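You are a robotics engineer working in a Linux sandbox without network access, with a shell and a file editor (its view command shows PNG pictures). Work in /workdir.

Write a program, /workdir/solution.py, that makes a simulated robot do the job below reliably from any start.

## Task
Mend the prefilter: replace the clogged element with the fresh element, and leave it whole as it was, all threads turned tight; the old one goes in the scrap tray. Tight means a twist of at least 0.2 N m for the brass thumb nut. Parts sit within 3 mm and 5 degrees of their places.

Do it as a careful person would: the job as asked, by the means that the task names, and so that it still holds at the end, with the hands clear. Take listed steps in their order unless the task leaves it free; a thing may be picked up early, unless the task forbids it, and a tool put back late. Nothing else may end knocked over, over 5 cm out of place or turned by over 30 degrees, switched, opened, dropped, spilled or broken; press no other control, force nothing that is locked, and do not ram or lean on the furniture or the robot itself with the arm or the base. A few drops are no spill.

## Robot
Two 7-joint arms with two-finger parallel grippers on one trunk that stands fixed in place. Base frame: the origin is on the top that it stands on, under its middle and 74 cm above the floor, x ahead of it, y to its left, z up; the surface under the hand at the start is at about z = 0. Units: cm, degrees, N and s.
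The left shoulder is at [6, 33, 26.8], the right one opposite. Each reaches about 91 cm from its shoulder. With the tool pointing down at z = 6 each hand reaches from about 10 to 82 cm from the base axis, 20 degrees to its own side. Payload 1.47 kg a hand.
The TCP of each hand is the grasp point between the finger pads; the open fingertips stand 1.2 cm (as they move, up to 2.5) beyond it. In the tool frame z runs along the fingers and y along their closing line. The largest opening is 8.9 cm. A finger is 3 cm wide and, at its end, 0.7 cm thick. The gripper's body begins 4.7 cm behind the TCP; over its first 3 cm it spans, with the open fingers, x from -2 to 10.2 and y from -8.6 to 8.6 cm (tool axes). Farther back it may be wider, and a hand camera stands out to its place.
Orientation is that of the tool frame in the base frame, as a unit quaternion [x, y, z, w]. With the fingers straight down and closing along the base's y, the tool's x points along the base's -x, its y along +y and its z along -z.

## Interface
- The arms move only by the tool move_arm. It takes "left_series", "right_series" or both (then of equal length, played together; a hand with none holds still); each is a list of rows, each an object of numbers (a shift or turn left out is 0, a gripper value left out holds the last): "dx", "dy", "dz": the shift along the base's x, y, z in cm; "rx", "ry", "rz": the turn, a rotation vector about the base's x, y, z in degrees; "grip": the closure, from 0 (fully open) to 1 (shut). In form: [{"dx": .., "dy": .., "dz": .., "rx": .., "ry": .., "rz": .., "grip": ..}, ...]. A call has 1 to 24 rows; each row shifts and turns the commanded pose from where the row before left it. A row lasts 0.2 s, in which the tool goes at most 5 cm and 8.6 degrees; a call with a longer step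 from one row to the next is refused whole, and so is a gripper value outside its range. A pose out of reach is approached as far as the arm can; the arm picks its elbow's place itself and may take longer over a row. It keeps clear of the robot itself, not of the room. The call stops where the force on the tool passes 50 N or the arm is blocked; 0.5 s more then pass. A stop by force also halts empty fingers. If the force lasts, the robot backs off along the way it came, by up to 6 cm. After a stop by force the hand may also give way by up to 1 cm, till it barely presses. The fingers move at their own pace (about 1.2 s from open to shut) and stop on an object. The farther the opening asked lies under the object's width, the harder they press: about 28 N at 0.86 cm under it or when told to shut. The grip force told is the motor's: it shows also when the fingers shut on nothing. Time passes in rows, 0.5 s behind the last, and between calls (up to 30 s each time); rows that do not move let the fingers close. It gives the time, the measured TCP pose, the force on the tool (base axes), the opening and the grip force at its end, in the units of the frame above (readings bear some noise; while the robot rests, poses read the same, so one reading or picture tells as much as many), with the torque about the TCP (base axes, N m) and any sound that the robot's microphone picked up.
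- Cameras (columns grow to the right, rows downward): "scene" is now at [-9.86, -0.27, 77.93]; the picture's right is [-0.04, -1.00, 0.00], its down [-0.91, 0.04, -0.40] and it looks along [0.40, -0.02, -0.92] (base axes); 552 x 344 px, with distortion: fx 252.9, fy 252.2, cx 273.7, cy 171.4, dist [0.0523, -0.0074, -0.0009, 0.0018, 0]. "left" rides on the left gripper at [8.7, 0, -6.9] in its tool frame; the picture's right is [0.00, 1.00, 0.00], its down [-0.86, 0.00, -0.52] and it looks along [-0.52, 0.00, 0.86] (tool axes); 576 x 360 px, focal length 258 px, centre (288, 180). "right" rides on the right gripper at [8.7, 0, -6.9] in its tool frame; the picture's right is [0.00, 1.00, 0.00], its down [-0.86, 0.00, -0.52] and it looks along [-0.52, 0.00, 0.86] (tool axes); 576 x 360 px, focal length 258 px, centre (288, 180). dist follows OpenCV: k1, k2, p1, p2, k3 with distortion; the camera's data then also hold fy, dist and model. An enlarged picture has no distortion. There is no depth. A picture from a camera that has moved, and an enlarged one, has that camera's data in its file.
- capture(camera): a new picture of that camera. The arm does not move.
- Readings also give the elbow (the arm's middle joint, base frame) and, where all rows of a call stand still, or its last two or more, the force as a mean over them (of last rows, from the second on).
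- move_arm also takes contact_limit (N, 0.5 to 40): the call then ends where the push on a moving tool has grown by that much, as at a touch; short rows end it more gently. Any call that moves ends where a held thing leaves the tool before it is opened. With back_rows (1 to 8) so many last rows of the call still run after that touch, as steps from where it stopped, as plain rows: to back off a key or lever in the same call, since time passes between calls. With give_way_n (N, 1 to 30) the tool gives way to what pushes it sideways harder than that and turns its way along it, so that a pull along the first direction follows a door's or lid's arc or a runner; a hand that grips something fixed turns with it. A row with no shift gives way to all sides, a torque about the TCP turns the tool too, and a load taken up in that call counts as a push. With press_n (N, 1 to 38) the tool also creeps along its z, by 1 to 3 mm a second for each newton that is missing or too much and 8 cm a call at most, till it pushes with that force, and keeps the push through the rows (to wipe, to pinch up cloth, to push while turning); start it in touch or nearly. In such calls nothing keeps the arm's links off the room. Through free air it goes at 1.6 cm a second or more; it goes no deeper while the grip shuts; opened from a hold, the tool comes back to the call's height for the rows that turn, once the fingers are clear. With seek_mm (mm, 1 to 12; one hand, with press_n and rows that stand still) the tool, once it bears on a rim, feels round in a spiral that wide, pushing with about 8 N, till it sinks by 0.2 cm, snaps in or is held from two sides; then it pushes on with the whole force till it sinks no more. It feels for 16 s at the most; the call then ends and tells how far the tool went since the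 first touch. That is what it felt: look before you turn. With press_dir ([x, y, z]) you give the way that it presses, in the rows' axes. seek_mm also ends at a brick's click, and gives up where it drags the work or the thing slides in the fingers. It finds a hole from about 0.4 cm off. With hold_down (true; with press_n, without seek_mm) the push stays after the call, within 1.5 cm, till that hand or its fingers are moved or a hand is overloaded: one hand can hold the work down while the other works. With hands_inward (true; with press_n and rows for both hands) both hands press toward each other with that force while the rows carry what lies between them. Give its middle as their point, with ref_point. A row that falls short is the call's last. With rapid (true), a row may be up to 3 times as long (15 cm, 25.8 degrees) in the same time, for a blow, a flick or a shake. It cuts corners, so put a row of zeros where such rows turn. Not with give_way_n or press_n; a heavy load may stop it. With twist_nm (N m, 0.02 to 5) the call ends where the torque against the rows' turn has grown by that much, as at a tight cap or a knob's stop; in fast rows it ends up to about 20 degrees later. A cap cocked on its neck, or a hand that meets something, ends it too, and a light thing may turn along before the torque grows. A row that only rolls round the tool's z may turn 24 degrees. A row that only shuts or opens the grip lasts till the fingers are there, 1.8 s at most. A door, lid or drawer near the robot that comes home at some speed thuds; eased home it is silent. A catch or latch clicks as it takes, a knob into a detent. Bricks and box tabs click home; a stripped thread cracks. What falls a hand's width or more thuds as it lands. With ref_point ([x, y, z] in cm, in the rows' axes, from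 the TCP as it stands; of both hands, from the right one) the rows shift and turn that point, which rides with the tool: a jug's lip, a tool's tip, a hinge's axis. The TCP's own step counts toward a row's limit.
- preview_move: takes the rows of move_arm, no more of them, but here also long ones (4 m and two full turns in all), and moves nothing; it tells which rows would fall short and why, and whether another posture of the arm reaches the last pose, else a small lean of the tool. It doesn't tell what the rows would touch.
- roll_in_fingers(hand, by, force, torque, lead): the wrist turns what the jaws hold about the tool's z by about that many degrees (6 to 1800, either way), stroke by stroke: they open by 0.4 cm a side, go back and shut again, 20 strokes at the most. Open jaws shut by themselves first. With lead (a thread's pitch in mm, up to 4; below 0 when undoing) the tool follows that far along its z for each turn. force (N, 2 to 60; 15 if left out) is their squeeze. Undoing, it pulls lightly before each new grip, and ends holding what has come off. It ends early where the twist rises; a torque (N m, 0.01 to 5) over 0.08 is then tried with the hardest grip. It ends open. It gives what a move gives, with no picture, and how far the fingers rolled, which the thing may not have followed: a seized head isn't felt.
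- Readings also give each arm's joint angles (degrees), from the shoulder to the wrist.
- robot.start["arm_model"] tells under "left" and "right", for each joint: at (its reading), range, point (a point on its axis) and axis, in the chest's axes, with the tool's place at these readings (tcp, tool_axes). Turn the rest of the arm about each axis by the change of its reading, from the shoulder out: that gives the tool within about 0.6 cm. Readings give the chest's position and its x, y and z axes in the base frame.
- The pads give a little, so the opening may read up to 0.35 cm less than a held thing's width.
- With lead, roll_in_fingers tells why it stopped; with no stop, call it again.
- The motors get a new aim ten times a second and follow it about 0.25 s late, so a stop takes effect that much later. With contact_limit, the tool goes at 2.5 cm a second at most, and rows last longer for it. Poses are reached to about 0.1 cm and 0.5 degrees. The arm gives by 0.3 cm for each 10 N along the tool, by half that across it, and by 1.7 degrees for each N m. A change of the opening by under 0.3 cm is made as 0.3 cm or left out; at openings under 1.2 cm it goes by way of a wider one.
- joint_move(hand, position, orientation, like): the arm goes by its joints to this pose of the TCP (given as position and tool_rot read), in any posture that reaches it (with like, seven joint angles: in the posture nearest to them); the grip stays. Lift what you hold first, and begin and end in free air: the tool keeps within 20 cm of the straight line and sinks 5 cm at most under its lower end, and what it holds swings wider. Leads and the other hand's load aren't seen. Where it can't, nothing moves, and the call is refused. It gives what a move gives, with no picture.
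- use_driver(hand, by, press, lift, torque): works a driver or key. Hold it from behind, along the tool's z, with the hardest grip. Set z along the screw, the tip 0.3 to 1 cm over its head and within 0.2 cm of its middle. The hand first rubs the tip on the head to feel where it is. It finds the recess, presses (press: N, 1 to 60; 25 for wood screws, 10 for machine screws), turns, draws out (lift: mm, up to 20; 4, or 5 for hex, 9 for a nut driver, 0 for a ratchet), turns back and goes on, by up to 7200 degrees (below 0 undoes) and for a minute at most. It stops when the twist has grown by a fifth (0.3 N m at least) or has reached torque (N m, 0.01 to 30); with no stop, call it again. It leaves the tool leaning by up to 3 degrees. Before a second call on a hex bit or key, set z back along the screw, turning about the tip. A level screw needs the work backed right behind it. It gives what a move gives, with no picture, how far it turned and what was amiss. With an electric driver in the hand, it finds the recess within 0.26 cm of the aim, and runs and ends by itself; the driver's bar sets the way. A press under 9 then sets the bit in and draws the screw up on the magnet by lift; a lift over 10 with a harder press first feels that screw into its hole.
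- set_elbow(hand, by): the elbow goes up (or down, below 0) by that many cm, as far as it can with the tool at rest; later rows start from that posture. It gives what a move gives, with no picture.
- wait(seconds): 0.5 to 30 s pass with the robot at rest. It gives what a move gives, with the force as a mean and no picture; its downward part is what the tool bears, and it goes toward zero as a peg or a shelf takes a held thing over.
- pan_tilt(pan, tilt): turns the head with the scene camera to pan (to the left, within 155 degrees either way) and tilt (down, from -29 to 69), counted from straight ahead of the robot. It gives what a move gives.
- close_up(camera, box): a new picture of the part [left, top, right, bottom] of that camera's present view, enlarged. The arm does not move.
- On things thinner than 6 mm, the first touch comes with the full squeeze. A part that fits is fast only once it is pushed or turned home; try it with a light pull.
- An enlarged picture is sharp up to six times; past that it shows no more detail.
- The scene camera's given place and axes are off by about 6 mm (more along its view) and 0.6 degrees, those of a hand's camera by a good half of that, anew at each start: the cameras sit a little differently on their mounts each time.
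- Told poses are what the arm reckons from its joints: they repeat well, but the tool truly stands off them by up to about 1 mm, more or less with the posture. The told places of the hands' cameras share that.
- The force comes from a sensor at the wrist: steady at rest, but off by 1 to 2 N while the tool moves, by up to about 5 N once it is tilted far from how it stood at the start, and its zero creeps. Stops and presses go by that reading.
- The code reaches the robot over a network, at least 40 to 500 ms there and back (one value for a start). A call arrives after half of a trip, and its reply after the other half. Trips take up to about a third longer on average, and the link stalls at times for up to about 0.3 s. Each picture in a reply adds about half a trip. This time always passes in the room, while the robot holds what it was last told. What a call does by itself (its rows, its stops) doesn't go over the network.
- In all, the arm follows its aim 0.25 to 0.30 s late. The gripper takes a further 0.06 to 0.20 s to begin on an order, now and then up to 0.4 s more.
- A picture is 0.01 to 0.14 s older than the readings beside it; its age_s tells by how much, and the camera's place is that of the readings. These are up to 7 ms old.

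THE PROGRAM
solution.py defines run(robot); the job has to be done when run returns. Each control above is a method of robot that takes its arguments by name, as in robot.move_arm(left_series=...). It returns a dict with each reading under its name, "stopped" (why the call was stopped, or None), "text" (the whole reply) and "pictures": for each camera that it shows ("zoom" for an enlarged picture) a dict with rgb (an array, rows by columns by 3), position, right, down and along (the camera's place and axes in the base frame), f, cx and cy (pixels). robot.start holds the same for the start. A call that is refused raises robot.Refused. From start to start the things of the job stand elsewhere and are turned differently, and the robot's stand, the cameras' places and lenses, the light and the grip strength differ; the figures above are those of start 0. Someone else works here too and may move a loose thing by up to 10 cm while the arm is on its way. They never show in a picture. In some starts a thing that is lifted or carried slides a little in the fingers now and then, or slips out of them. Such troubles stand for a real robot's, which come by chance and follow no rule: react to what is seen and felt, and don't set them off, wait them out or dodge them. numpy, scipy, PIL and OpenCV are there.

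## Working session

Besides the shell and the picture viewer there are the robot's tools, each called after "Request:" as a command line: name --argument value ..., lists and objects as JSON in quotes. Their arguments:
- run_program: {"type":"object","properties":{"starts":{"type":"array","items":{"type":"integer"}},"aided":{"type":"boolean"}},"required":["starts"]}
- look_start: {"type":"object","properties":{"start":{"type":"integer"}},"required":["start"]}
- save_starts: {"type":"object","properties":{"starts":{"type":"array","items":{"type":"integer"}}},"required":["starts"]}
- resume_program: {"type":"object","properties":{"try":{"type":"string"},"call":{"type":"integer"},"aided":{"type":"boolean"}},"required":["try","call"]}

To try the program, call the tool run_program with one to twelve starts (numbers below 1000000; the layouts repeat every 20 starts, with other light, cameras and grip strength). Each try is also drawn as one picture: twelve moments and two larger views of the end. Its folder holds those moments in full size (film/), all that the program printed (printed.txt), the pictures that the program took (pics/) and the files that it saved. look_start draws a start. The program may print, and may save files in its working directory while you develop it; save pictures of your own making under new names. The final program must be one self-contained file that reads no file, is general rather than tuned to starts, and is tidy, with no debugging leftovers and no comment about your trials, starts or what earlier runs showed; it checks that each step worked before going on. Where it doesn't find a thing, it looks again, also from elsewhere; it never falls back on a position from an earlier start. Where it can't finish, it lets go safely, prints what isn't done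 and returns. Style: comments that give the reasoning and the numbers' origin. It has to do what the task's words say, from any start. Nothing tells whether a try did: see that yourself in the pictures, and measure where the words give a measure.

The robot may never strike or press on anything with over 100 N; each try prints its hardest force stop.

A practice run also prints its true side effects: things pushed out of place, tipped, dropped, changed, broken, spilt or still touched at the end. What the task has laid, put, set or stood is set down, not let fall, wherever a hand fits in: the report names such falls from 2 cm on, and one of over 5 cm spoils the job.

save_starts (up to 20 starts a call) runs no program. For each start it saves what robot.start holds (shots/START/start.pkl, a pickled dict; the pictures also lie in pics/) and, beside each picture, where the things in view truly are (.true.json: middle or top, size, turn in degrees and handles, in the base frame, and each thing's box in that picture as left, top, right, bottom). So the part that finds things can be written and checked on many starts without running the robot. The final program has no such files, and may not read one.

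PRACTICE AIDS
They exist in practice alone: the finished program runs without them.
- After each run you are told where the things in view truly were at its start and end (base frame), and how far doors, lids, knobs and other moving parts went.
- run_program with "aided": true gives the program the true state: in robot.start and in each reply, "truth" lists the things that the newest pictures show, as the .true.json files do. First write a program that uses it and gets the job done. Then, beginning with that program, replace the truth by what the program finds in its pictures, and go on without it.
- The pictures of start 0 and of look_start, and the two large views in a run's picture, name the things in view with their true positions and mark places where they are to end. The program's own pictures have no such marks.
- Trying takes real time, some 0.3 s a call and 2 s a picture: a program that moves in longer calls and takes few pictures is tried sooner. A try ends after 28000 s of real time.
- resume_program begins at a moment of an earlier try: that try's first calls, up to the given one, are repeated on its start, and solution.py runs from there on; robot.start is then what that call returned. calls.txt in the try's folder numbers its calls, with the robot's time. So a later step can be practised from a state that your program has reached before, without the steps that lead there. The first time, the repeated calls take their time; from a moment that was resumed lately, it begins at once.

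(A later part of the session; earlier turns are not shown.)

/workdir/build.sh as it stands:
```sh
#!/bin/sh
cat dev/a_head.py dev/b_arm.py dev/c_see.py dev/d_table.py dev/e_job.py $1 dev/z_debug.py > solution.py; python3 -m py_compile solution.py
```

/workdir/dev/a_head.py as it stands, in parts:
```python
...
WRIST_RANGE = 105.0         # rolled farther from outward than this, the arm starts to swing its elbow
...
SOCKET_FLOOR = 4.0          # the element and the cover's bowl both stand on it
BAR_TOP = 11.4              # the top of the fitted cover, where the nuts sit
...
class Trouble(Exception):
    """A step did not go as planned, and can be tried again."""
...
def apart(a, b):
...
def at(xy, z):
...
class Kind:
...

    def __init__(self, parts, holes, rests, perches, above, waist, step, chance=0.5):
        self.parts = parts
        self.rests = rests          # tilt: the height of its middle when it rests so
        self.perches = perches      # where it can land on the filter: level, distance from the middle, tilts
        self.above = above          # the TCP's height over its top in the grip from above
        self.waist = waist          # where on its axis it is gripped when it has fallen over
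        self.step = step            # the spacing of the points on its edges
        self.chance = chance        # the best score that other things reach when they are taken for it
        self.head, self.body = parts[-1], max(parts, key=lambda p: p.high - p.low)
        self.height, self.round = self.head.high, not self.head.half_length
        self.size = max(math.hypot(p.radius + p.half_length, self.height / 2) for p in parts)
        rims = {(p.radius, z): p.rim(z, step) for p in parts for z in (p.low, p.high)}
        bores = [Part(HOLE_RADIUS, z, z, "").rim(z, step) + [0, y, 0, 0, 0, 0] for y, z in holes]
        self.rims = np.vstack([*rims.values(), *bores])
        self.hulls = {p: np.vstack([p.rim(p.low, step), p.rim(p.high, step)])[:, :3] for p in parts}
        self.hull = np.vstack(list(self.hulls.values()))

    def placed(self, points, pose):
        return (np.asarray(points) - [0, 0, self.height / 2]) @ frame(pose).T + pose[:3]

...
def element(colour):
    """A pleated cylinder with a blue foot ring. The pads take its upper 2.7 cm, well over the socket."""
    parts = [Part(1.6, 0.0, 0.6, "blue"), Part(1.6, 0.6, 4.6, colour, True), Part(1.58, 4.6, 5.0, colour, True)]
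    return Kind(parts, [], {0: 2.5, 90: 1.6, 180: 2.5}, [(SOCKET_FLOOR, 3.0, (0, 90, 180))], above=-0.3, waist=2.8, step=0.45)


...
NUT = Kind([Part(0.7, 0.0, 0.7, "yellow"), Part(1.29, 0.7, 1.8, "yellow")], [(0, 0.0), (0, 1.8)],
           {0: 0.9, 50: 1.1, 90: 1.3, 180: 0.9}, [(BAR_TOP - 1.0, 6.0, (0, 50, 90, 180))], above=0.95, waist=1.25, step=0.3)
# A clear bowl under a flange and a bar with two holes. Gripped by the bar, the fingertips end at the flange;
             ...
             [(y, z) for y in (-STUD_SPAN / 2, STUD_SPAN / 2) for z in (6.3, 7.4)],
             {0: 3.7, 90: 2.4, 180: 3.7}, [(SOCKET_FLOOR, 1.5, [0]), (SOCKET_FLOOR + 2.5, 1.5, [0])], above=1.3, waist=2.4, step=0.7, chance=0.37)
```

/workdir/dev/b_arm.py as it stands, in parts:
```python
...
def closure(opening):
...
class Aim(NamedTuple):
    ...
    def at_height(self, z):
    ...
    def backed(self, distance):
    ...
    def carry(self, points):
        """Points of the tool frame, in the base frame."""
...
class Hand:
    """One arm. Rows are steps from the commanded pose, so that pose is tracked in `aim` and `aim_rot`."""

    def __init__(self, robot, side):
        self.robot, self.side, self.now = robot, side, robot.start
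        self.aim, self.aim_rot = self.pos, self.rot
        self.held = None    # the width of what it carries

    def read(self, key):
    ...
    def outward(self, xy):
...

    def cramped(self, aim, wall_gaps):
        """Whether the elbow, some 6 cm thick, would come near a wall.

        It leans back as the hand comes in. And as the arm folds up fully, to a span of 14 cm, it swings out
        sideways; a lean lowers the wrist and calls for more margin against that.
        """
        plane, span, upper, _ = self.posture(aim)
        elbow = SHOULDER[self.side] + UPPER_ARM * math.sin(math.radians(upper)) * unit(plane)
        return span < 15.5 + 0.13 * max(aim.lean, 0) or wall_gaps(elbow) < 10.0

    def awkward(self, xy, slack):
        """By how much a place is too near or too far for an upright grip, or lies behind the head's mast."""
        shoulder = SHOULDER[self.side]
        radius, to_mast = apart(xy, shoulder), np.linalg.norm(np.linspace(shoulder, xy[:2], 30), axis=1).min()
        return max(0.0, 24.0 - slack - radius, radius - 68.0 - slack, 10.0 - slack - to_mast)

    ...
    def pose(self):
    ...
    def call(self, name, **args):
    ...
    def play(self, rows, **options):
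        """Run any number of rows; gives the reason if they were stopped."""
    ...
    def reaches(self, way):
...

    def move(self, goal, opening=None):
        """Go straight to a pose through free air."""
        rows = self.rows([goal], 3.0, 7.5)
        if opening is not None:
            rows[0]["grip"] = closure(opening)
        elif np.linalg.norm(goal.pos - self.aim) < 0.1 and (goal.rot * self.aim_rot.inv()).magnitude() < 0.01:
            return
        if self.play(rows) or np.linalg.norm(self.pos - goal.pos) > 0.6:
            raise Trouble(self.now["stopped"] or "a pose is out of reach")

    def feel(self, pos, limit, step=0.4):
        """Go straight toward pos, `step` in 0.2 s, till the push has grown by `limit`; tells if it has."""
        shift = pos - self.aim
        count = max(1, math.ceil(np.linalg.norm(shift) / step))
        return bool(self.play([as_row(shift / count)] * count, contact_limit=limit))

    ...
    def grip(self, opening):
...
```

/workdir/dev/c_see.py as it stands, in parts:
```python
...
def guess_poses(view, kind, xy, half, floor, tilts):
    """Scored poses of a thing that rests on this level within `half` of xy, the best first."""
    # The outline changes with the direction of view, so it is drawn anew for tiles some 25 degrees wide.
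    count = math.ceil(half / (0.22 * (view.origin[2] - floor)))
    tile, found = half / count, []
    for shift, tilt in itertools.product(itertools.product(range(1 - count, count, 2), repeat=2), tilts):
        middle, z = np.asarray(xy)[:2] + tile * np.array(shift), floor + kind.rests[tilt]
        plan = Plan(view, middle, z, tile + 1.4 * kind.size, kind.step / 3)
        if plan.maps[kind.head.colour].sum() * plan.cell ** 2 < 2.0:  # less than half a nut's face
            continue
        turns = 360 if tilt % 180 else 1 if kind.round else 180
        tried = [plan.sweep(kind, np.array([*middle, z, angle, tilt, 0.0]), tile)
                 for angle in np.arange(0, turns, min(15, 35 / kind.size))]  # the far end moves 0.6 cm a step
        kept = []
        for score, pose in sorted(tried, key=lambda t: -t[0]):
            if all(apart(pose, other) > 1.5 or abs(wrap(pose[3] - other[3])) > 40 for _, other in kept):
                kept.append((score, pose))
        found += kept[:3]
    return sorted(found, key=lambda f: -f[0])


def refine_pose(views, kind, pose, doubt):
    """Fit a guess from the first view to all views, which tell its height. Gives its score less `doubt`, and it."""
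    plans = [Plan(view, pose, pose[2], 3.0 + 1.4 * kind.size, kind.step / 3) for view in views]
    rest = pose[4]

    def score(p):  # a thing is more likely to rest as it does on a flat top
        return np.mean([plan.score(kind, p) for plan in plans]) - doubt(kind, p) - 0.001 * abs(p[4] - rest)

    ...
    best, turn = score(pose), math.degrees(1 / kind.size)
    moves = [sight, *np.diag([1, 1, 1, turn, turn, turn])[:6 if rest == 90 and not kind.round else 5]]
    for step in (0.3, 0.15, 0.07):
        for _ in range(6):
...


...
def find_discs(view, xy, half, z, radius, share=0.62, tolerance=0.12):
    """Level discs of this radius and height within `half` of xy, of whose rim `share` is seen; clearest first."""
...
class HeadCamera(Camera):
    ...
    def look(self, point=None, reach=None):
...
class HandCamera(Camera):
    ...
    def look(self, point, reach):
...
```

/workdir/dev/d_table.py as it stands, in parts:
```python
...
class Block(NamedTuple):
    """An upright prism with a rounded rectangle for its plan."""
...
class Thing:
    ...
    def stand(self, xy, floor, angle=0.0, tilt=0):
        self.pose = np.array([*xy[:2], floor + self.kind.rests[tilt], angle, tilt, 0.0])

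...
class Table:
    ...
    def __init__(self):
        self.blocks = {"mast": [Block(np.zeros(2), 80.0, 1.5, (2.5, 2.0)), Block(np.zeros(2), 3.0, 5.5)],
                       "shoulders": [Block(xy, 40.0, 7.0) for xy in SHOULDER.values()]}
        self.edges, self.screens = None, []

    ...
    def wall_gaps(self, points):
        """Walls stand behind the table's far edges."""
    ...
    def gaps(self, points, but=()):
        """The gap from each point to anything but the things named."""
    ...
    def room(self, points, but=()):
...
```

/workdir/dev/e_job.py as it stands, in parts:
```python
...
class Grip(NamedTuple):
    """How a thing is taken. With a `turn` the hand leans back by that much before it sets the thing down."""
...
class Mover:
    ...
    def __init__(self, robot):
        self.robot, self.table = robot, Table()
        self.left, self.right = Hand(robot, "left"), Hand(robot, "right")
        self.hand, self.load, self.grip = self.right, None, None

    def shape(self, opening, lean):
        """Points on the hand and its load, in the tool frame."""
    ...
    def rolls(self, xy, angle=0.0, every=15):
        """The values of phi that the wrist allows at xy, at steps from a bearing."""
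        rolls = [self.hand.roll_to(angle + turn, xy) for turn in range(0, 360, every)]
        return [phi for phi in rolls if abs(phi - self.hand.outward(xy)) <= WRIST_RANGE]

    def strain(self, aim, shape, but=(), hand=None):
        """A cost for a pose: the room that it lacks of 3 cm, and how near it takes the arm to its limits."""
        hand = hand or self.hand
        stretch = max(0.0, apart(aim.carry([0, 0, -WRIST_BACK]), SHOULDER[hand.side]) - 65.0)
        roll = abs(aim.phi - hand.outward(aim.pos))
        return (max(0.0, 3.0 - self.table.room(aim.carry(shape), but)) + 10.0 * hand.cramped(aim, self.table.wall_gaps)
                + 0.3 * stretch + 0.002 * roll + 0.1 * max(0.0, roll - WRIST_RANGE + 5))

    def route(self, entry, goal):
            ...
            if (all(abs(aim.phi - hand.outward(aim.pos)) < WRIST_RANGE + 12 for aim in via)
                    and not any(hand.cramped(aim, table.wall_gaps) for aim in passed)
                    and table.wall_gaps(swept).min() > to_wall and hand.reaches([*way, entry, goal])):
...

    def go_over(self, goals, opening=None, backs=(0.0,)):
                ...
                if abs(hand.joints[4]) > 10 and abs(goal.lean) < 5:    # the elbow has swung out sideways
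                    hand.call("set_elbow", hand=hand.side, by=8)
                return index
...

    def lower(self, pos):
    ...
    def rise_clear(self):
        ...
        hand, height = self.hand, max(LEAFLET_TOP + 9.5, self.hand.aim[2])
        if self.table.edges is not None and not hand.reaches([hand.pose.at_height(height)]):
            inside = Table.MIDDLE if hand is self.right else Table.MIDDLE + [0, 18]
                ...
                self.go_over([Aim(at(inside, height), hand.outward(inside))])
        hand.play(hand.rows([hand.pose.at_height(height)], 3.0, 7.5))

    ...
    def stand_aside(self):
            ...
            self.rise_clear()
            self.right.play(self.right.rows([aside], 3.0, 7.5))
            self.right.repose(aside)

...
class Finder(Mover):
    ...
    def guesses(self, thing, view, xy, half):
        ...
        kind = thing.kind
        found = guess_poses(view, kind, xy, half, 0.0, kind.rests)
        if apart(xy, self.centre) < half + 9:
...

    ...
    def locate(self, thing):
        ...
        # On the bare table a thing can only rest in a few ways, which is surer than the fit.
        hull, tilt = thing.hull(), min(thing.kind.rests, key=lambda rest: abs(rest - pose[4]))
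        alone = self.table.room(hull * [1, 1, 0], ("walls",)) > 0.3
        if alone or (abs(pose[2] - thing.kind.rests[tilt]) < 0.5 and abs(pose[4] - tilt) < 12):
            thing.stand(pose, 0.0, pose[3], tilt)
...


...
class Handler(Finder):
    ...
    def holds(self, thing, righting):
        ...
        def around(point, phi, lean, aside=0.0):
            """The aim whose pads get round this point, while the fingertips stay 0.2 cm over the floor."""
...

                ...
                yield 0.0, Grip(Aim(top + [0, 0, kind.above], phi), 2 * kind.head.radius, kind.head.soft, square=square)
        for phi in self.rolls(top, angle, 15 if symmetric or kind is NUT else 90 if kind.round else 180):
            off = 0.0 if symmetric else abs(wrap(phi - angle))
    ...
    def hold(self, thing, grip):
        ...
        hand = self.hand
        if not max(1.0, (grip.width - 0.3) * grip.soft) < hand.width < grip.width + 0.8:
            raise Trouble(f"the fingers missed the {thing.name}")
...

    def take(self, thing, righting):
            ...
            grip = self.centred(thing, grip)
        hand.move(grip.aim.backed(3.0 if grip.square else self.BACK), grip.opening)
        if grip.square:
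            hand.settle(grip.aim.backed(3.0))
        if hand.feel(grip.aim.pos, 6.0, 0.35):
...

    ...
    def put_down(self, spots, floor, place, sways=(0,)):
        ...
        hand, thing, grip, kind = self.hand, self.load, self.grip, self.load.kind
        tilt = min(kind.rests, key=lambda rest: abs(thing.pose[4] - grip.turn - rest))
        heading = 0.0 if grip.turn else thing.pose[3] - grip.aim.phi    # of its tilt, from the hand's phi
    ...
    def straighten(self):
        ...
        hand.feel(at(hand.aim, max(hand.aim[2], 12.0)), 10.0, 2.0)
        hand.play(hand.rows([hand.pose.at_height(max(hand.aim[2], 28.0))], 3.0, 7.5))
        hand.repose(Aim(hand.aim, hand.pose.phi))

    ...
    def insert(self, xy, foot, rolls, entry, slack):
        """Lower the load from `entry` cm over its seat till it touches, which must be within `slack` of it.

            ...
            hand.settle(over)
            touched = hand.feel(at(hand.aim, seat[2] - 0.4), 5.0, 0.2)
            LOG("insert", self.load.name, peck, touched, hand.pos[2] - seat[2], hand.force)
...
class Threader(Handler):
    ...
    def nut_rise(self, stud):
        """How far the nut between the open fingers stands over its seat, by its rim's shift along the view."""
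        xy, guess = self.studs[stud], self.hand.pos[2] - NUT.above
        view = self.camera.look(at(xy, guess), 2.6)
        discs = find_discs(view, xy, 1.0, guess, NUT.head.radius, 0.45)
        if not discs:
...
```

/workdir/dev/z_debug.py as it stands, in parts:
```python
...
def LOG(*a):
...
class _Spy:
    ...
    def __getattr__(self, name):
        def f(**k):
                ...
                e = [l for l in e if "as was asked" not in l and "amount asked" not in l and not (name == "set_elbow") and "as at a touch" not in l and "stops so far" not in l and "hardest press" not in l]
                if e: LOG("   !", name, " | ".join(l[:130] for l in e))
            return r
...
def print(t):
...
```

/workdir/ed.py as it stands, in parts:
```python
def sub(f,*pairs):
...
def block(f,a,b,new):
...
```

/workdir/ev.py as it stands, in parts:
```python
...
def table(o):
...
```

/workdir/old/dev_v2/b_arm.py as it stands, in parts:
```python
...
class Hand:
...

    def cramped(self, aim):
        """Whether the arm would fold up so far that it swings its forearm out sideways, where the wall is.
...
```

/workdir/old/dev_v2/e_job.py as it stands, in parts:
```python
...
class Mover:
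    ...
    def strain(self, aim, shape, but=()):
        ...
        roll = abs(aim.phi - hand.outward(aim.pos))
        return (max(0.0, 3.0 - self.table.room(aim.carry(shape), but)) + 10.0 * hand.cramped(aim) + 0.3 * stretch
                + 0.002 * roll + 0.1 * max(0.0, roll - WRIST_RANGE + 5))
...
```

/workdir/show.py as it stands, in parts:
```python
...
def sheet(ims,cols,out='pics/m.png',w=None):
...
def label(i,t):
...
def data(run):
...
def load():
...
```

```bash
cd /workdir && awk '$1>=116 && $1<=300' runs/032_start27/log.txt | grep -vE "guesses|preview" | cut -c1-190 | head -48; python3 - <<'E'
import pickle
s=pickle.load(open('/workdir/shots/0/start.pkl','rb')); print([j['range'] for j in s['arm_model']['right']['joints']] if 'joints' in s['arm_model']['right'] else s['arm_model']['right'].keys())
E
python3 - <<'E'
import sys; sys.path.insert(0,'/workdir')
from show import *
D=data('032_start27'); ims=[label(d[1]['rgb'],d[0]) for d in D if 120<=d[0]<=140][:3]+[label(d[1]['rgb'],d[0]) for d in D if 240<=d[0]<=246][:1]+[label(d[1]['rgb'],d[0]) for d in D if 257<=d[0]<=266][:2]
sheet(ims,3,w=576)
E
```

```text
 116  281.3    ! move_arm heard: thud
 116  281.3 INJECT [36.18 17.89 17.65] 0.13
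 117  282.8 TROUBLE it slipped out of the fingers
 119  284.2 go_over 0 ([35.01 21.72 17.30] 107.00 0.00) z 17.30 2
 122  285.9 go_over 0 ([40.08 16.99 17.30] -13.00 0.00) z 17.30 2
 124  290.2 examine second nut right 0.32 [33.67 16.38 0.94 2.55 0.00 0.00] (TRUE (33.70 16.40 0.90) -71.00 0) ((0.27 9) (0.26 9) (0.26 6) (0.21 180) (0.12 120) (0.08 87) (0.08 79))
 125  290.2 go_over 0 ([37.64 16.87 17.30] 7.00 0.00) z 17.30 2
 128  293.5 go_over 0 ([31.26 19.58 17.30] 127.00 0.00) z 17.30 2
 130  297.8 examine second nut right 0.31 [33.71 16.39 0.97 0.00 0.00 0.00] (TRUE (33.70 16.40 0.90) -71.00 0) ((0.30 0) (0.20 180) (0.19 180) (0.18 31) (0.18 28) (0.18 47) (0.16 39))
 130  297.8   grips ((3.75 -28 0.00 0.00) (3.81 -13 0.00 0.00) (3.96 -43 0.00 0.00) (4.11 2 0.00 0.00))
 131  297.8 go_over 0 ([33.67 16.38 2.75] 32.55 0.00) z 17.30 2
 134  307.4 centred second nut [33.67 16.38 1.80] (([33.67 16.38] 0.78 True))
 140  313.9 TROUBLE something is in the fingers' way
 147  324.4 go_over 0 ([37.65 15.96 17.30] -6.00 0.00) z 17.30 2
 150  328.1 go_over 0 ([32.04 20.03 17.30] 114.00 0.00) z 17.30 2
 153  333.6 examine second nut right 0.32 [33.67 16.38 0.97 21.86 0.00 0.00] (TRUE (33.70 16.40 0.90) -71.00 0) ((0.31 0) (0.26 4) (0.26 9) (0.21 180) (0.19 53) (0.18 50) (0.18 34))
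 153  333.6   grips ((4.17 21 0.00 0.00) (4.47 36 0.00 0.00) (4.50 51 0.00 0.00) (4.53 66 0.00 0.00))
 154  333.6 go_over 0 ([33.67 16.38 2.75] 81.86 0.00) z 17.30 2
 157  341.6 centred second nut [33.67 16.38 1.80] (([33.67 16.39] 0.78 True))
 158  342.7    ! move_arm stopped in row 1 (right hand): the force on the tool passed its limit at 50 N (the readings are from after the stop); the commande
 158  342.7 TROUBLE stopped in row 1 (right hand): the force on the tool passed its limit at 50 N (the readings are from after the stop); the commanded pose is now the measured one
 165  352.9 go_over 0 ([37.66 16.46 17.30] 1.00 0.00) z 17.30 2
 168  356.6 go_over 0 ([31.61 19.82 17.30] 121.00 0.00) z 17.30 2
 171  362.0 examine second nut right 0.30 [33.67 16.39 0.97 35.33 0.00 0.00] (TRUE (33.70 16.40 0.90) -71.00 0) ((0.29 -3) (0.25 9) (0.25 9) (0.19 180) (0.19 180) (0.17 50) (0.17 39))
 177  375.3   grips ((3.87 -99 45 0) (4.37 -69 0.00 0.00) (4.39 -9 0.00 0.00) (4.41 6 0.00 0.00))
 178  375.3 go_over 0 ([34.79 17.74 2.99] -129.67 45) z 17.62 2
 183  392.0 grip second nut 2.60 [-1.00 0.40 0.30] False 0 [43.00 22.00 -37.00 137.00 52.00 70.00 -164.00]
 185  394.5 go_over 0 ([38.27 21.23 2.99] -82.56 45) z 17.84 2
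 189  408.9 put_down second nut left [38.50 19.50 0.90] -0.09 -62.52 45 [46.00 11.00 -47.00 154.00 82.00 53.00 -155.00] -1.20
 194  419.0 DONE take the second nut off
 199  428.4   grips ((0.54 -20 0.00 0.00))
 200  428.4 go_over 0 ([26.49 10.25 12.70] 44.89 0.00) z 18.20 2
 209  442.7 grip cover 2.79 [0.00 0.10 0.40] True 0.00 [45.00 10.00 20.00 123.00 -5.00 48.00 23.00]
 211  445.1 go_over 0 ([29.50 25.50 8.70] 68.11 0.00) z 23.56 2
 216  458.8 put_down cover right [29.50 25.50 3.70] 0.03 0.00 0.00 [52.00 41.00 21.00 84.00 -16.00 57.00 9.00] 1.08
 218  463.3 DONE take the cover off
 218  463.3   grips ((1.81 -5 0.00 0.00) (1.82 10 0.00 0.00) (1.84 -20 0.00 0.00) (1.87 -35 0.00 0.00))
 219  463.3 go_over 0 ([26.49 10.25 8.70] 59.89 0.00) z 17.30 2
 229  477.5 grip clogged element 3.15 [-0.20 -0.10 0.60] True 0.00 [42.00 14.00 23.00 125.00 -8.00 42.00 10.00]
 231  479.9 go_over 0 ([17.35 2.92 26.00] 80.00 0.00) z 26.00 2
 233  483.6    ! move_arm heard: thud
 233  483.6 INJECT [17.34 3.02 26.09] -0.00
 234  485.1 TROUBLE it slipped out of the fingers
 236  486.3 go_over 0 ([14.94 6.22 18.14] 127.00 0.00) z 18.14 2
 239  488.6 go_over 0 ([21.32 3.52 18.14] 7.00 0.00) z 18.14 2
 241  492.8 examine clogged element right 0.22 [20.48 3.35 2.25 49.64 72.63 0.00] (TRUE (20.50 3.30 2.20) -52.00 73) ((0.22 73) (0.22 73) (0.22 73) (-0.03 90) (-0.05 87) (-0.24 0))
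 242  492.8 go_over 0 ([24.45 3.84 18.14] 7.00 0.00) z 18.14 2
 245  496.1 go_over 0 ([18.07 6.55 18.14] 127.00 0.00) z 18.14 2
dict_keys(['at', 'range', 'point', 'axis', 'slides', 'tcp', 'tool_axes'])
```

View /workdir/pics/m.png

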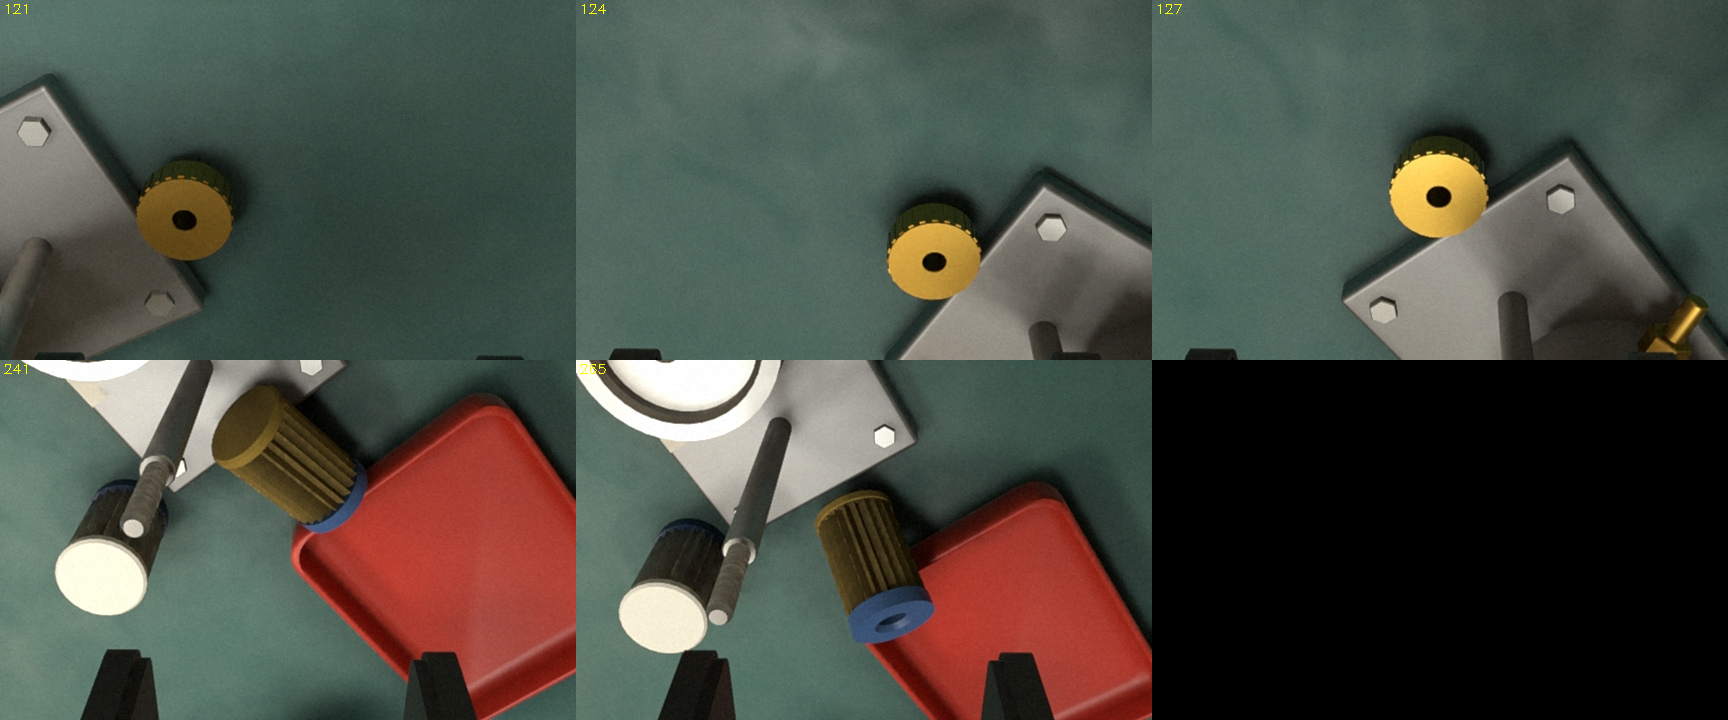

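```bash
cd /workdir && python3 - <<'E'
import pickle
s=pickle.load(open('/workdir/shots/0/start.pkl','rb')); print(s['arm_model']['right']['range'])
E
awk '$1>=612 && $1<=770' runs/032_start31/log.txt | grep -vE "guesses|preview|go_over|centred|grips" | cut -c1-130 | head -30; awk '$1>=190 && $1<=262' runs/032_start29/log.txt | grep -vE "guesses|preview|go_over|grips" | cut -c1-130 | head -16;  awk '$1>=800 && $1<=880' runs/032_start26/log.txt | grep -E "grips|go_over|TROUBLE" | cut -c1-130 | tail -9
```

```text
[[-175.0, 175.0], [-116.0, 118.0], [-175.0, 175.0], [-3.0, 181.0], [-175.0, 175.0], [-95.0, 178.0], [-175.0, 175.0]]
 613 1186.6 grip first nut 2.57 [0.00 0.00 -1.10] True 0.00 [52.00 43.00 12.00 90.00 -11.00 48.00 3.00]
 614 1188.2    ! move_arm stopped in row 6 (right hand): the held thing left the tool; the commanded pose is now the measured one
 614 1188.2 TROUBLE it slipped out of the fingers
 627 1209.2 examine first nut right 0.31 [35.46 21.00 0.83 13.48 0.00 0.00] (TRUE (35.40 21.00 0.90) -68.00 0) ((0.30 0) (0.24 15)
 638 1227.3 grip first nut 2.57 [0.20 -0.20 -1.20] True 0.00 [54.00 42.00 9.00 91.00 -8.00 47.00 8.00]
 648 1241.5 insert first nut (0 0) True 1.27 [0.80 -0.60 -0.80]
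 653 1247.5 insert first nut (0.17 0) True 1.40 [0.10 -0.10 -0.60]
 659 1255.0 insert first nut (-0.17 0) True 0.60 [0.20 -0.20 -1.10]
 662 1259.1 rise 0.49
 672 1284.0 rise 0.33
 682 1309.7 rise 0.14
 690 1329.0 rise 0.04
 694 1335.3 rise -1.04
 694 1335.3 TROUBLE the nut does not run down to its seat
 706 1352.7 examine first nut right 0.29 [23.13 6.88 12.30 -2.55 0.00 0.00] (TRUE (23.10 6.90 12.40) -123.00 0) ((0.29 0) (0.23 1)
 738 1450.2 unscrewed 13 -0.00 2.57
 743 1456.2 insert first nut (0 0) True 0.47 [0.40 -0.60 -0.80]
 746 1460.2 rise 0.49
 756 1485.4 rise 0.30
 766 1511.0 rise 0.15
 202  419.3 examine fresh element right 0.29 [29.66 -8.63 2.52 -7.14 0.00 0.00] (TRUE (29.60 -8.60 2.50) -56.00 0) ((0.29 0) (-0.0
 206  429.3 centred fresh element [29.66 -8.63 5.00] (([29.61 -8.59] 0.78 False))
 213  438.2 grip fresh element 3.10 [-0.50 0.20 0.80] True 0.00 [24.00 -3.00 22.00 156.00 3.00 27.00 66.00]
 223  454.5 insert fresh element (0 0) True 1.41 [-0.30 0.20 0.50]
 230  462.6 insert fresh element (0.17 0) True 1.56 [-0.10 0.30 0.20]
 233  468.8 insert fresh element (-0.17 0) False -0.07 [-0.70 -0.80 4.50]
 236  474.7 insert fresh element (0 0.15) True 1.47 [0.10 0.10 0.30]
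 239  479.9 insert fresh element (0 -0.15) True 1.43 [-0.50 -0.40 0.70]
 244  486.3 insert fresh element (0.34 0) True 1.66 [-0.30 0.30 0.30]
 247  491.4 insert fresh element (-0.34 0) True 1.35 [-0.40 0.20 0.40]
 248  493.0 TROUBLE the fresh element does not go in
 253  506.4 put_down fresh element right [28.00 -3.00 2.50] -0.11 -15.00 0.00 [30.00 3.00 23.00 149.00 -2.00 29.00 17.00] -1.19
 262  517.6 examine fresh element right 0.31 [28.08 -2.93 2.58 0.00 0.00 0.00] (TRUE (28.00 -2.90 2.50) 4.00 0) ((0.31 0) (-0.07 7
 848 1207.6 go_over 0 ([21.15 12.58 17.30] 154.00 0.00) z 17.30 2
 850 1211.9   grips ((4.41 15 -15 77) (4.46 30 -15 77) (4.48 45 -15 77) (4.99 60 -15 77))
 851 1211.9 go_over 0 ([24.81 11.41 3.88] 81.86 -15) z 17.55 2
 854 1220.6 TROUBLE something is in the hand's way
 864 1233.7 go_over 0 ([27.74 13.39 17.30] 41.00 0.00) z 17.30 2
 867 1237.3 go_over 0 ([20.93 12.07 17.30] 161.00 0.00) z 17.30 2
 875 1255.7   grips ((6.33 -35 0 0) (6.34 -20 0 0) (6.42 -95 0 0) (6.43 -5 0 0))
 876 1255.7 go_over 0 ([24.75 10.77 3.55] -84.90 0) z 17.30 2
 879 1263.4 TROUBLE something is in the hand's way
```

```bash
cd /workdir && python3 - <<'E'
from ed import *
block('b_arm.py','    def move(self, goal, opening=None):','    def feel(','''    def head_for(self, goal, opening=None):
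        """Go straight toward a pose through free air, as far as the arm can; gives the reason if it was stopped.

        The elbow swings along by a quarter of the wrist's roll, so it is watched every 45 degrees.
        """
        rows, start = self.rows([goal], 3.0, 7.5), self.pose
        if opening is not None:
            rows[0]["grip"] = closure(opening)
        elif np.linalg.norm(goal.pos - self.aim) < 0.1 and (goal.rot * self.aim_rot.inv()).magnitude() < 0.01:
            return None
        for part in np.array_split(rows, max(1, math.ceil(abs(goal.phi - start.phi) / 45))):
            before = self.wall_gaps(self.read("elbow"))
            if self.play(list(part)):
                return self.now["stopped"]
            if self.wall_gaps(self.read("elbow")) < min(17.0, before - 0.5):
                self.raise_elbow()
        return None

    def move(self, goal, opening=None):
        stopped = self.head_for(goal, opening)
        if stopped or np.linalg.norm(self.pos - goal.pos) > 0.6:
            raise Trouble(stopped or "a pose is out of reach")

    def raise_elbow(self):
        self.call("set_elbow", hand=self.side, by=10)

''')
sub('b_arm.py',
('''    def __init__(self, robot, side):
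        self.robot, self.side, self.now = robot, side, robot.start''','''    def __init__(self, robot, side, wall_gaps):
        self.robot, self.side, self.wall_gaps, self.now = robot, side, wall_gaps, robot.start'''),
("def cramped(self, aim, wall_gaps):","def cramped(self, aim):"),
("or wall_gaps(elbow) < 10.0","or self.wall_gaps(elbow) < 11.0"),
("Whether the elbow, some 6 cm thick, would come near a wall.","Whether the elbow, which bulges 10 cm from its joint, would come near a wall."),
('''        """By how much a place is too near or too far for an upright grip, or lies behind the head's mast."""''',
 '''        """By how much a place is too near or too far for an upright grip, behind the head's mast, or by the other arm."""'''),
('''        return max(0.0, 24.0 - slack - radius, radius - 68.0 - slack, 10.0 - slack - to_mast)''',
 '''        return max(0.0, max(24.0 - radius, radius - 68.0, 10.0 - to_mast, 20.0 - apart(xy, shoulder * [1, -1])) - slack)'''))
sub('d_table.py',
("[Block(xy, 40.0, 7.0) for","[Block(xy, 40.0, 8.5) for"),
("        self.edges, self.screens = None, []","        self.edges, self.screens = np.array([[1.0, 0.0, -1000.0]]), []     # none are known yet"))
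sub('a_head.py',
("def __init__(self, parts, holes, rests, perches, above, waist, step, chance=0.5):","def __init__(self, parts, holes, rests, leans, perches, above, waist, step, chance=0.5):"),
("        self.rests = rests          # tilt: the height of its middle when it rests so\n",
 "        self.rests = rests          # the tilts at which it rests on a flat top\n        self.leans = leans          # and those at which it can lean on a rim\n"),
('''    def placed(self, points, pose):''','''    def level(self, tilt):
        """The height of its middle over its lowest point."""
        return -self.placed(self.hull, [0, 0, 0, 0, tilt, 0])[:, 2].min()

    def nearest_rest(self, tilt):
        return min(self.rests, key=lambda rest: abs(rest - tilt))

    def placed(self, points, pose):'''),
("{0: 2.5, 90: 1.6, 180: 2.5}, [(SOCKET_FLOOR, 3.0, (0, 90, 180))]","[0, 90, 180], [40, 140], [(SOCKET_FLOOR, 3.0, [0, 90, 180])]"),
("{0: 0.9, 50: 1.1, 90: 1.3, 180: 0.9}, [(BAR_TOP - 1.0, 6.0, (0, 50, 90, 180))]","[0, 50, 90, 180], [140], [(BAR_TOP - 1.0, 6.0, [0, 50, 90, 180])]"),
("{0: 3.7, 90: 2.4, 180: 3.7}, [(SOCKET","[0, 90, 180], [50, 130], [(SOCKET"))
sub('c_see.py',
("floor + kind.rests[tilt]","floor + kind.level(tilt)"),
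("    rest = pose[4]\n\n","\n"),
("- 0.001 * abs(p[4] - rest)","- 0.001 * abs(p[4] - kind.nearest_rest(p[4]))"),
("[:6 if rest == 90 and not kind.round else 5]","[:6 if pose[4] % 180 and not kind.round else 5]"))
sub('d_table.py',("floor + self.kind.rests[tilt]","floor + self.kind.level(tilt)"))
sub('e_job.py',
('Hand(robot, "left"), Hand(robot, "right")','(Hand(robot, side, self.table.wall_gaps) for side in ("left", "right"))'),
("<= WRIST_RANGE]","<= WRIST_RANGE + 12]"),
('''        """A cost for a pose: the room that it lacks of 3 cm, and how near it takes the arm to its limits."""''',
 '''        """A cost for a pose: the room that it lacks of 3 cm, and how near it takes the arm to its limits.

        A touch counts more, most of all one of the gripper's body: a fingertip that lands early may still grip.
        """'''),
('''        roll = abs(aim.phi - hand.outward(aim.pos))
        return (max(0.0, 3.0 - self.table.room(aim.carry(shape), but)) + 10.0 * hand.cramped(aim, self.table.wall_gaps)
                + 0.3 * stretch + 0.002 * roll + 0.1 * max(0.0, roll - WRIST_RANGE + 5))''',
'''        roll, gaps = abs(aim.phi - hand.outward(aim.pos)), self.table.gaps(aim.carry(shape), but)
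        return (max(0.0, 3.0 - gaps.min()) + max(0.0, -gaps.min()) + 3.0 * max(0.0, 0.3 - gaps[shape[:, 2] < 0].min())
                + 10.0 * hand.cramped(aim) + 0.3 * stretch + 0.002 * roll + 0.1 * max(0.0, roll - WRIST_RANGE + 5))'''),
("hand.cramped(aim, table.wall_gaps)","hand.cramped(aim)"),
('''hand.call("set_elbow", hand=hand.side, by=8)''',"hand.raise_elbow()"),
("if self.table.edges is not None and not hand.reaches(","if not hand.reaches("),
("        hand.play(hand.rows([hand.pose.at_height(height)], 3.0, 7.5))","        hand.head_for(hand.pose.at_height(height))"),
("self.right.play(self.right.rows([aside], 3.0, 7.5))","self.right.head_for(aside)"),
("hand.play(hand.rows([hand.pose.at_height(max(hand.aim[2], 28.0))], 3.0, 7.5))","hand.head_for(hand.pose.at_height(max(hand.aim[2], 28.0)))"),
("found = guess_poses(view, kind, xy, half, 0.0, kind.rests)","found = guess_poses(view, kind, xy, half, 0.0, kind.rests + kind.leans * (self.attempt > 0))"),
("min(thing.kind.rests, key=lambda rest: abs(rest - pose[4]))","thing.kind.nearest_rest(pose[4])"),
("abs(pose[2] - thing.kind.rests[tilt])","abs(pose[2] - thing.kind.level(tilt))"),
("min(kind.rests, key=lambda rest: abs(thing.pose[4] - grip.turn - rest))","kind.nearest_rest(thing.pose[4] - grip.turn)"),
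("        hand.move(grip.aim.backed(3.0 if grip.square else self.BACK), grip.opening)\n        if grip.square:\n",
 "        hand.move(grip.aim.backed(np.linalg.norm(hand.aim - grip.aim.pos)), grip.opening)\n        if grip.square:\n            self.lower(grip.aim.backed(3.0).pos)\n"),
("if not max(1.0, (grip.width - 0.3) * grip.soft)","if not max(0.7, (grip.width - 0.3) * grip.soft)"),
("seat[2] - 0.4), 5.0, 0.2)","seat[2] - 0.8), 5.0, 0.2)"),
('''        xy, guess = self.studs[stud], self.hand.pos[2] - NUT.above
        view = self.camera.look(at(xy, guess), 2.6)
        discs = find_discs(view, xy, 1.0, guess, NUT.head.radius, 0.45)''',
'''        xy, guess = self.studs[stud], self.hand.pos[2] - NUT.above + 0.25
        view = self.camera.look(at(xy, guess), 2.6)
        discs = find_discs(view, xy, 0.65, guess, NUT.head.radius, 0.45)    # this leaves the disc's lower rim out'''),
('''        for phi in self.rolls(top, angle, 15 if symmetric''','''        if not kind.round and 45 < tilt < 135:      # the lying cover can also be pinched by an end of its bar
            bar = kind.head
            for phi, end in itertools.product(self.rolls(top, angle + 90, 180), (-4.3, 4.3)):
                point = kind.placed([0, end, (bar.low + bar.high) / 2], thing.pose)
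                yield from ((2.5, Grip(aim, bar.high - bar.low, False)) for aim in around(point, phi, 0))
        for phi in self.rolls(top, angle, 15 if symmetric'''))
sub('z_debug.py',('''                if e: LOG(''','''                el = r.get("right_elbow")
                if el is not None and (72 - el[0] + el[1]) / 2 ** .5 < 14.5: LOG("   ! elbow     gap", (72 - el[0] + el[1]) / 2 ** .5)
                if e: LOG('''))
E
grep -n "rests" dev/[a-e]_*.py | cut -c1-140; ./build.sh dev/inj.py; python3 - <<'E'
import sys; sys.path.insert(0,'/workdir')
from show import *
G=load()
for k in ('NUT','COVER','FRESH'): print([round(G[k].level(t),2) for t in G[k].rests+G[k].leans])
E
```

```text
dev/a_head.py:127:    def __init__(self, parts, holes, rests, leans, perches, above, waist, step, chance=0.5):
dev/a_head.py:129:        self.rests = rests          # the tilts at which it rests on a flat top
dev/a_head.py:150:        return min(self.rests, key=lambda rest: abs(rest - tilt))
dev/a_head.py:178:# A knurled disc on a neck; it also rests at 50 degrees, on the edges of both. Gripped 0.95 cm over its
dev/c_see.py:167:    """Scored poses of a thing that rests on this level within `half` of xy, the best first."""
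dev/e_job.py:19:    # The left arm rests swung round to the back; it gets there high and clear of the table's things.
dev/e_job.py:255:        found = guess_poses(view, kind, xy, half, 0.0, kind.rests + kind.leans * (self.attempt > 0))
[np.float64(0.9), np.float64(1.12), np.float64(1.29), np.float64(0.9), np.float64(1.52)]
[np.float64(3.7), np.float64(2.4), np.float64(3.7), np.float64(4.22), np.float64(3.51)]
[np.float64(2.5), np.float64(1.6), np.float64(2.5), np.float64(2.94), np.float64(2.93)]
```

```bash
cd /workdir && ls && wc -l dev/*.py && cat build.sh && cat dev/inj.py
```

```text
__pycache__
build.sh
dev
ds.pkl
ds.py
e1.py
ed.py
ev.pkl
ev.py
ev2.py
fl.sh
lg.sh
mont.py
old
ortho.py
pics
runs
shots
show.py
sm.py
solution.py
start0
t1.py
t10.py
t11.py
t12.py
t13.py
t14.py
t15.py
t16.py
t17.py
t2.py
t3.py
t4.py
t5.py
t6.py
t7.py
t8.py
t9.py
tab.py
  188 dev/a_head.py
  201 dev/b_arm.py
  364 dev/c_see.py
  144 dev/d_table.py
  770 dev/e_job.py
   24 dev/inj.py
   16 dev/p1.py
   64 dev/p2.py
   21 dev/p3.py
   18 dev/p4.py
   59 dev/z_debug.py
 1869 total
#!/bin/sh
cat dev/a_head.py dev/b_arm.py dev/c_see.py dev/d_table.py dev/e_job.py $1 dev/z_debug.py > solution.py; python3 -m py_compile solution.py


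# ======== fault injection (practice only) ========
import random
_INJ = {"rng": None, "step": 0, "n": 0, "plan": None}
_play = Hand.play
def _play_inj(self, rows, **options):
    if _INJ["rng"] is None:
        rng = _INJ["rng"] = random.Random(int(self.robot.start["pictures"]["scene"]["rgb"].sum()) + 1)
        _INJ["plan"] = set(rng.sample([2, 3, 5, 6, 8, 9], 2) + [rng.choice([4, 7])])
    rng = _INJ["rng"]
    moving = sum(abs(r.get(k, 0)) for r in rows for k in ("dx", "dy", "dz")) > 4
    across = sum(abs(r.get(k, 0)) for r in rows for k in ("dx", "dy")) > 4
    if self.held and _INJ["n"] in _INJ["plan"] and _INJ["step"] < 1 and moving and not options and (across or rng.random() < 0.3):
        _INJ["step"] += 1
        k = rng.randrange(len(rows))
        held, self.held = self.held, None
        rows = [dict(r) for r in rows[:k + 4]]; rows[k]["grip"] = closure(held + 2.5)
        _play(self, rows + [{}] * 3, **options)
        LOG("INJECT", self.pos, self.pose.lean)
        self.held = held
        return _play(self, [{"grip": closure(held - 0.6)}])
    return _play(self, rows, **options)
Hand.play = _play_inj
```

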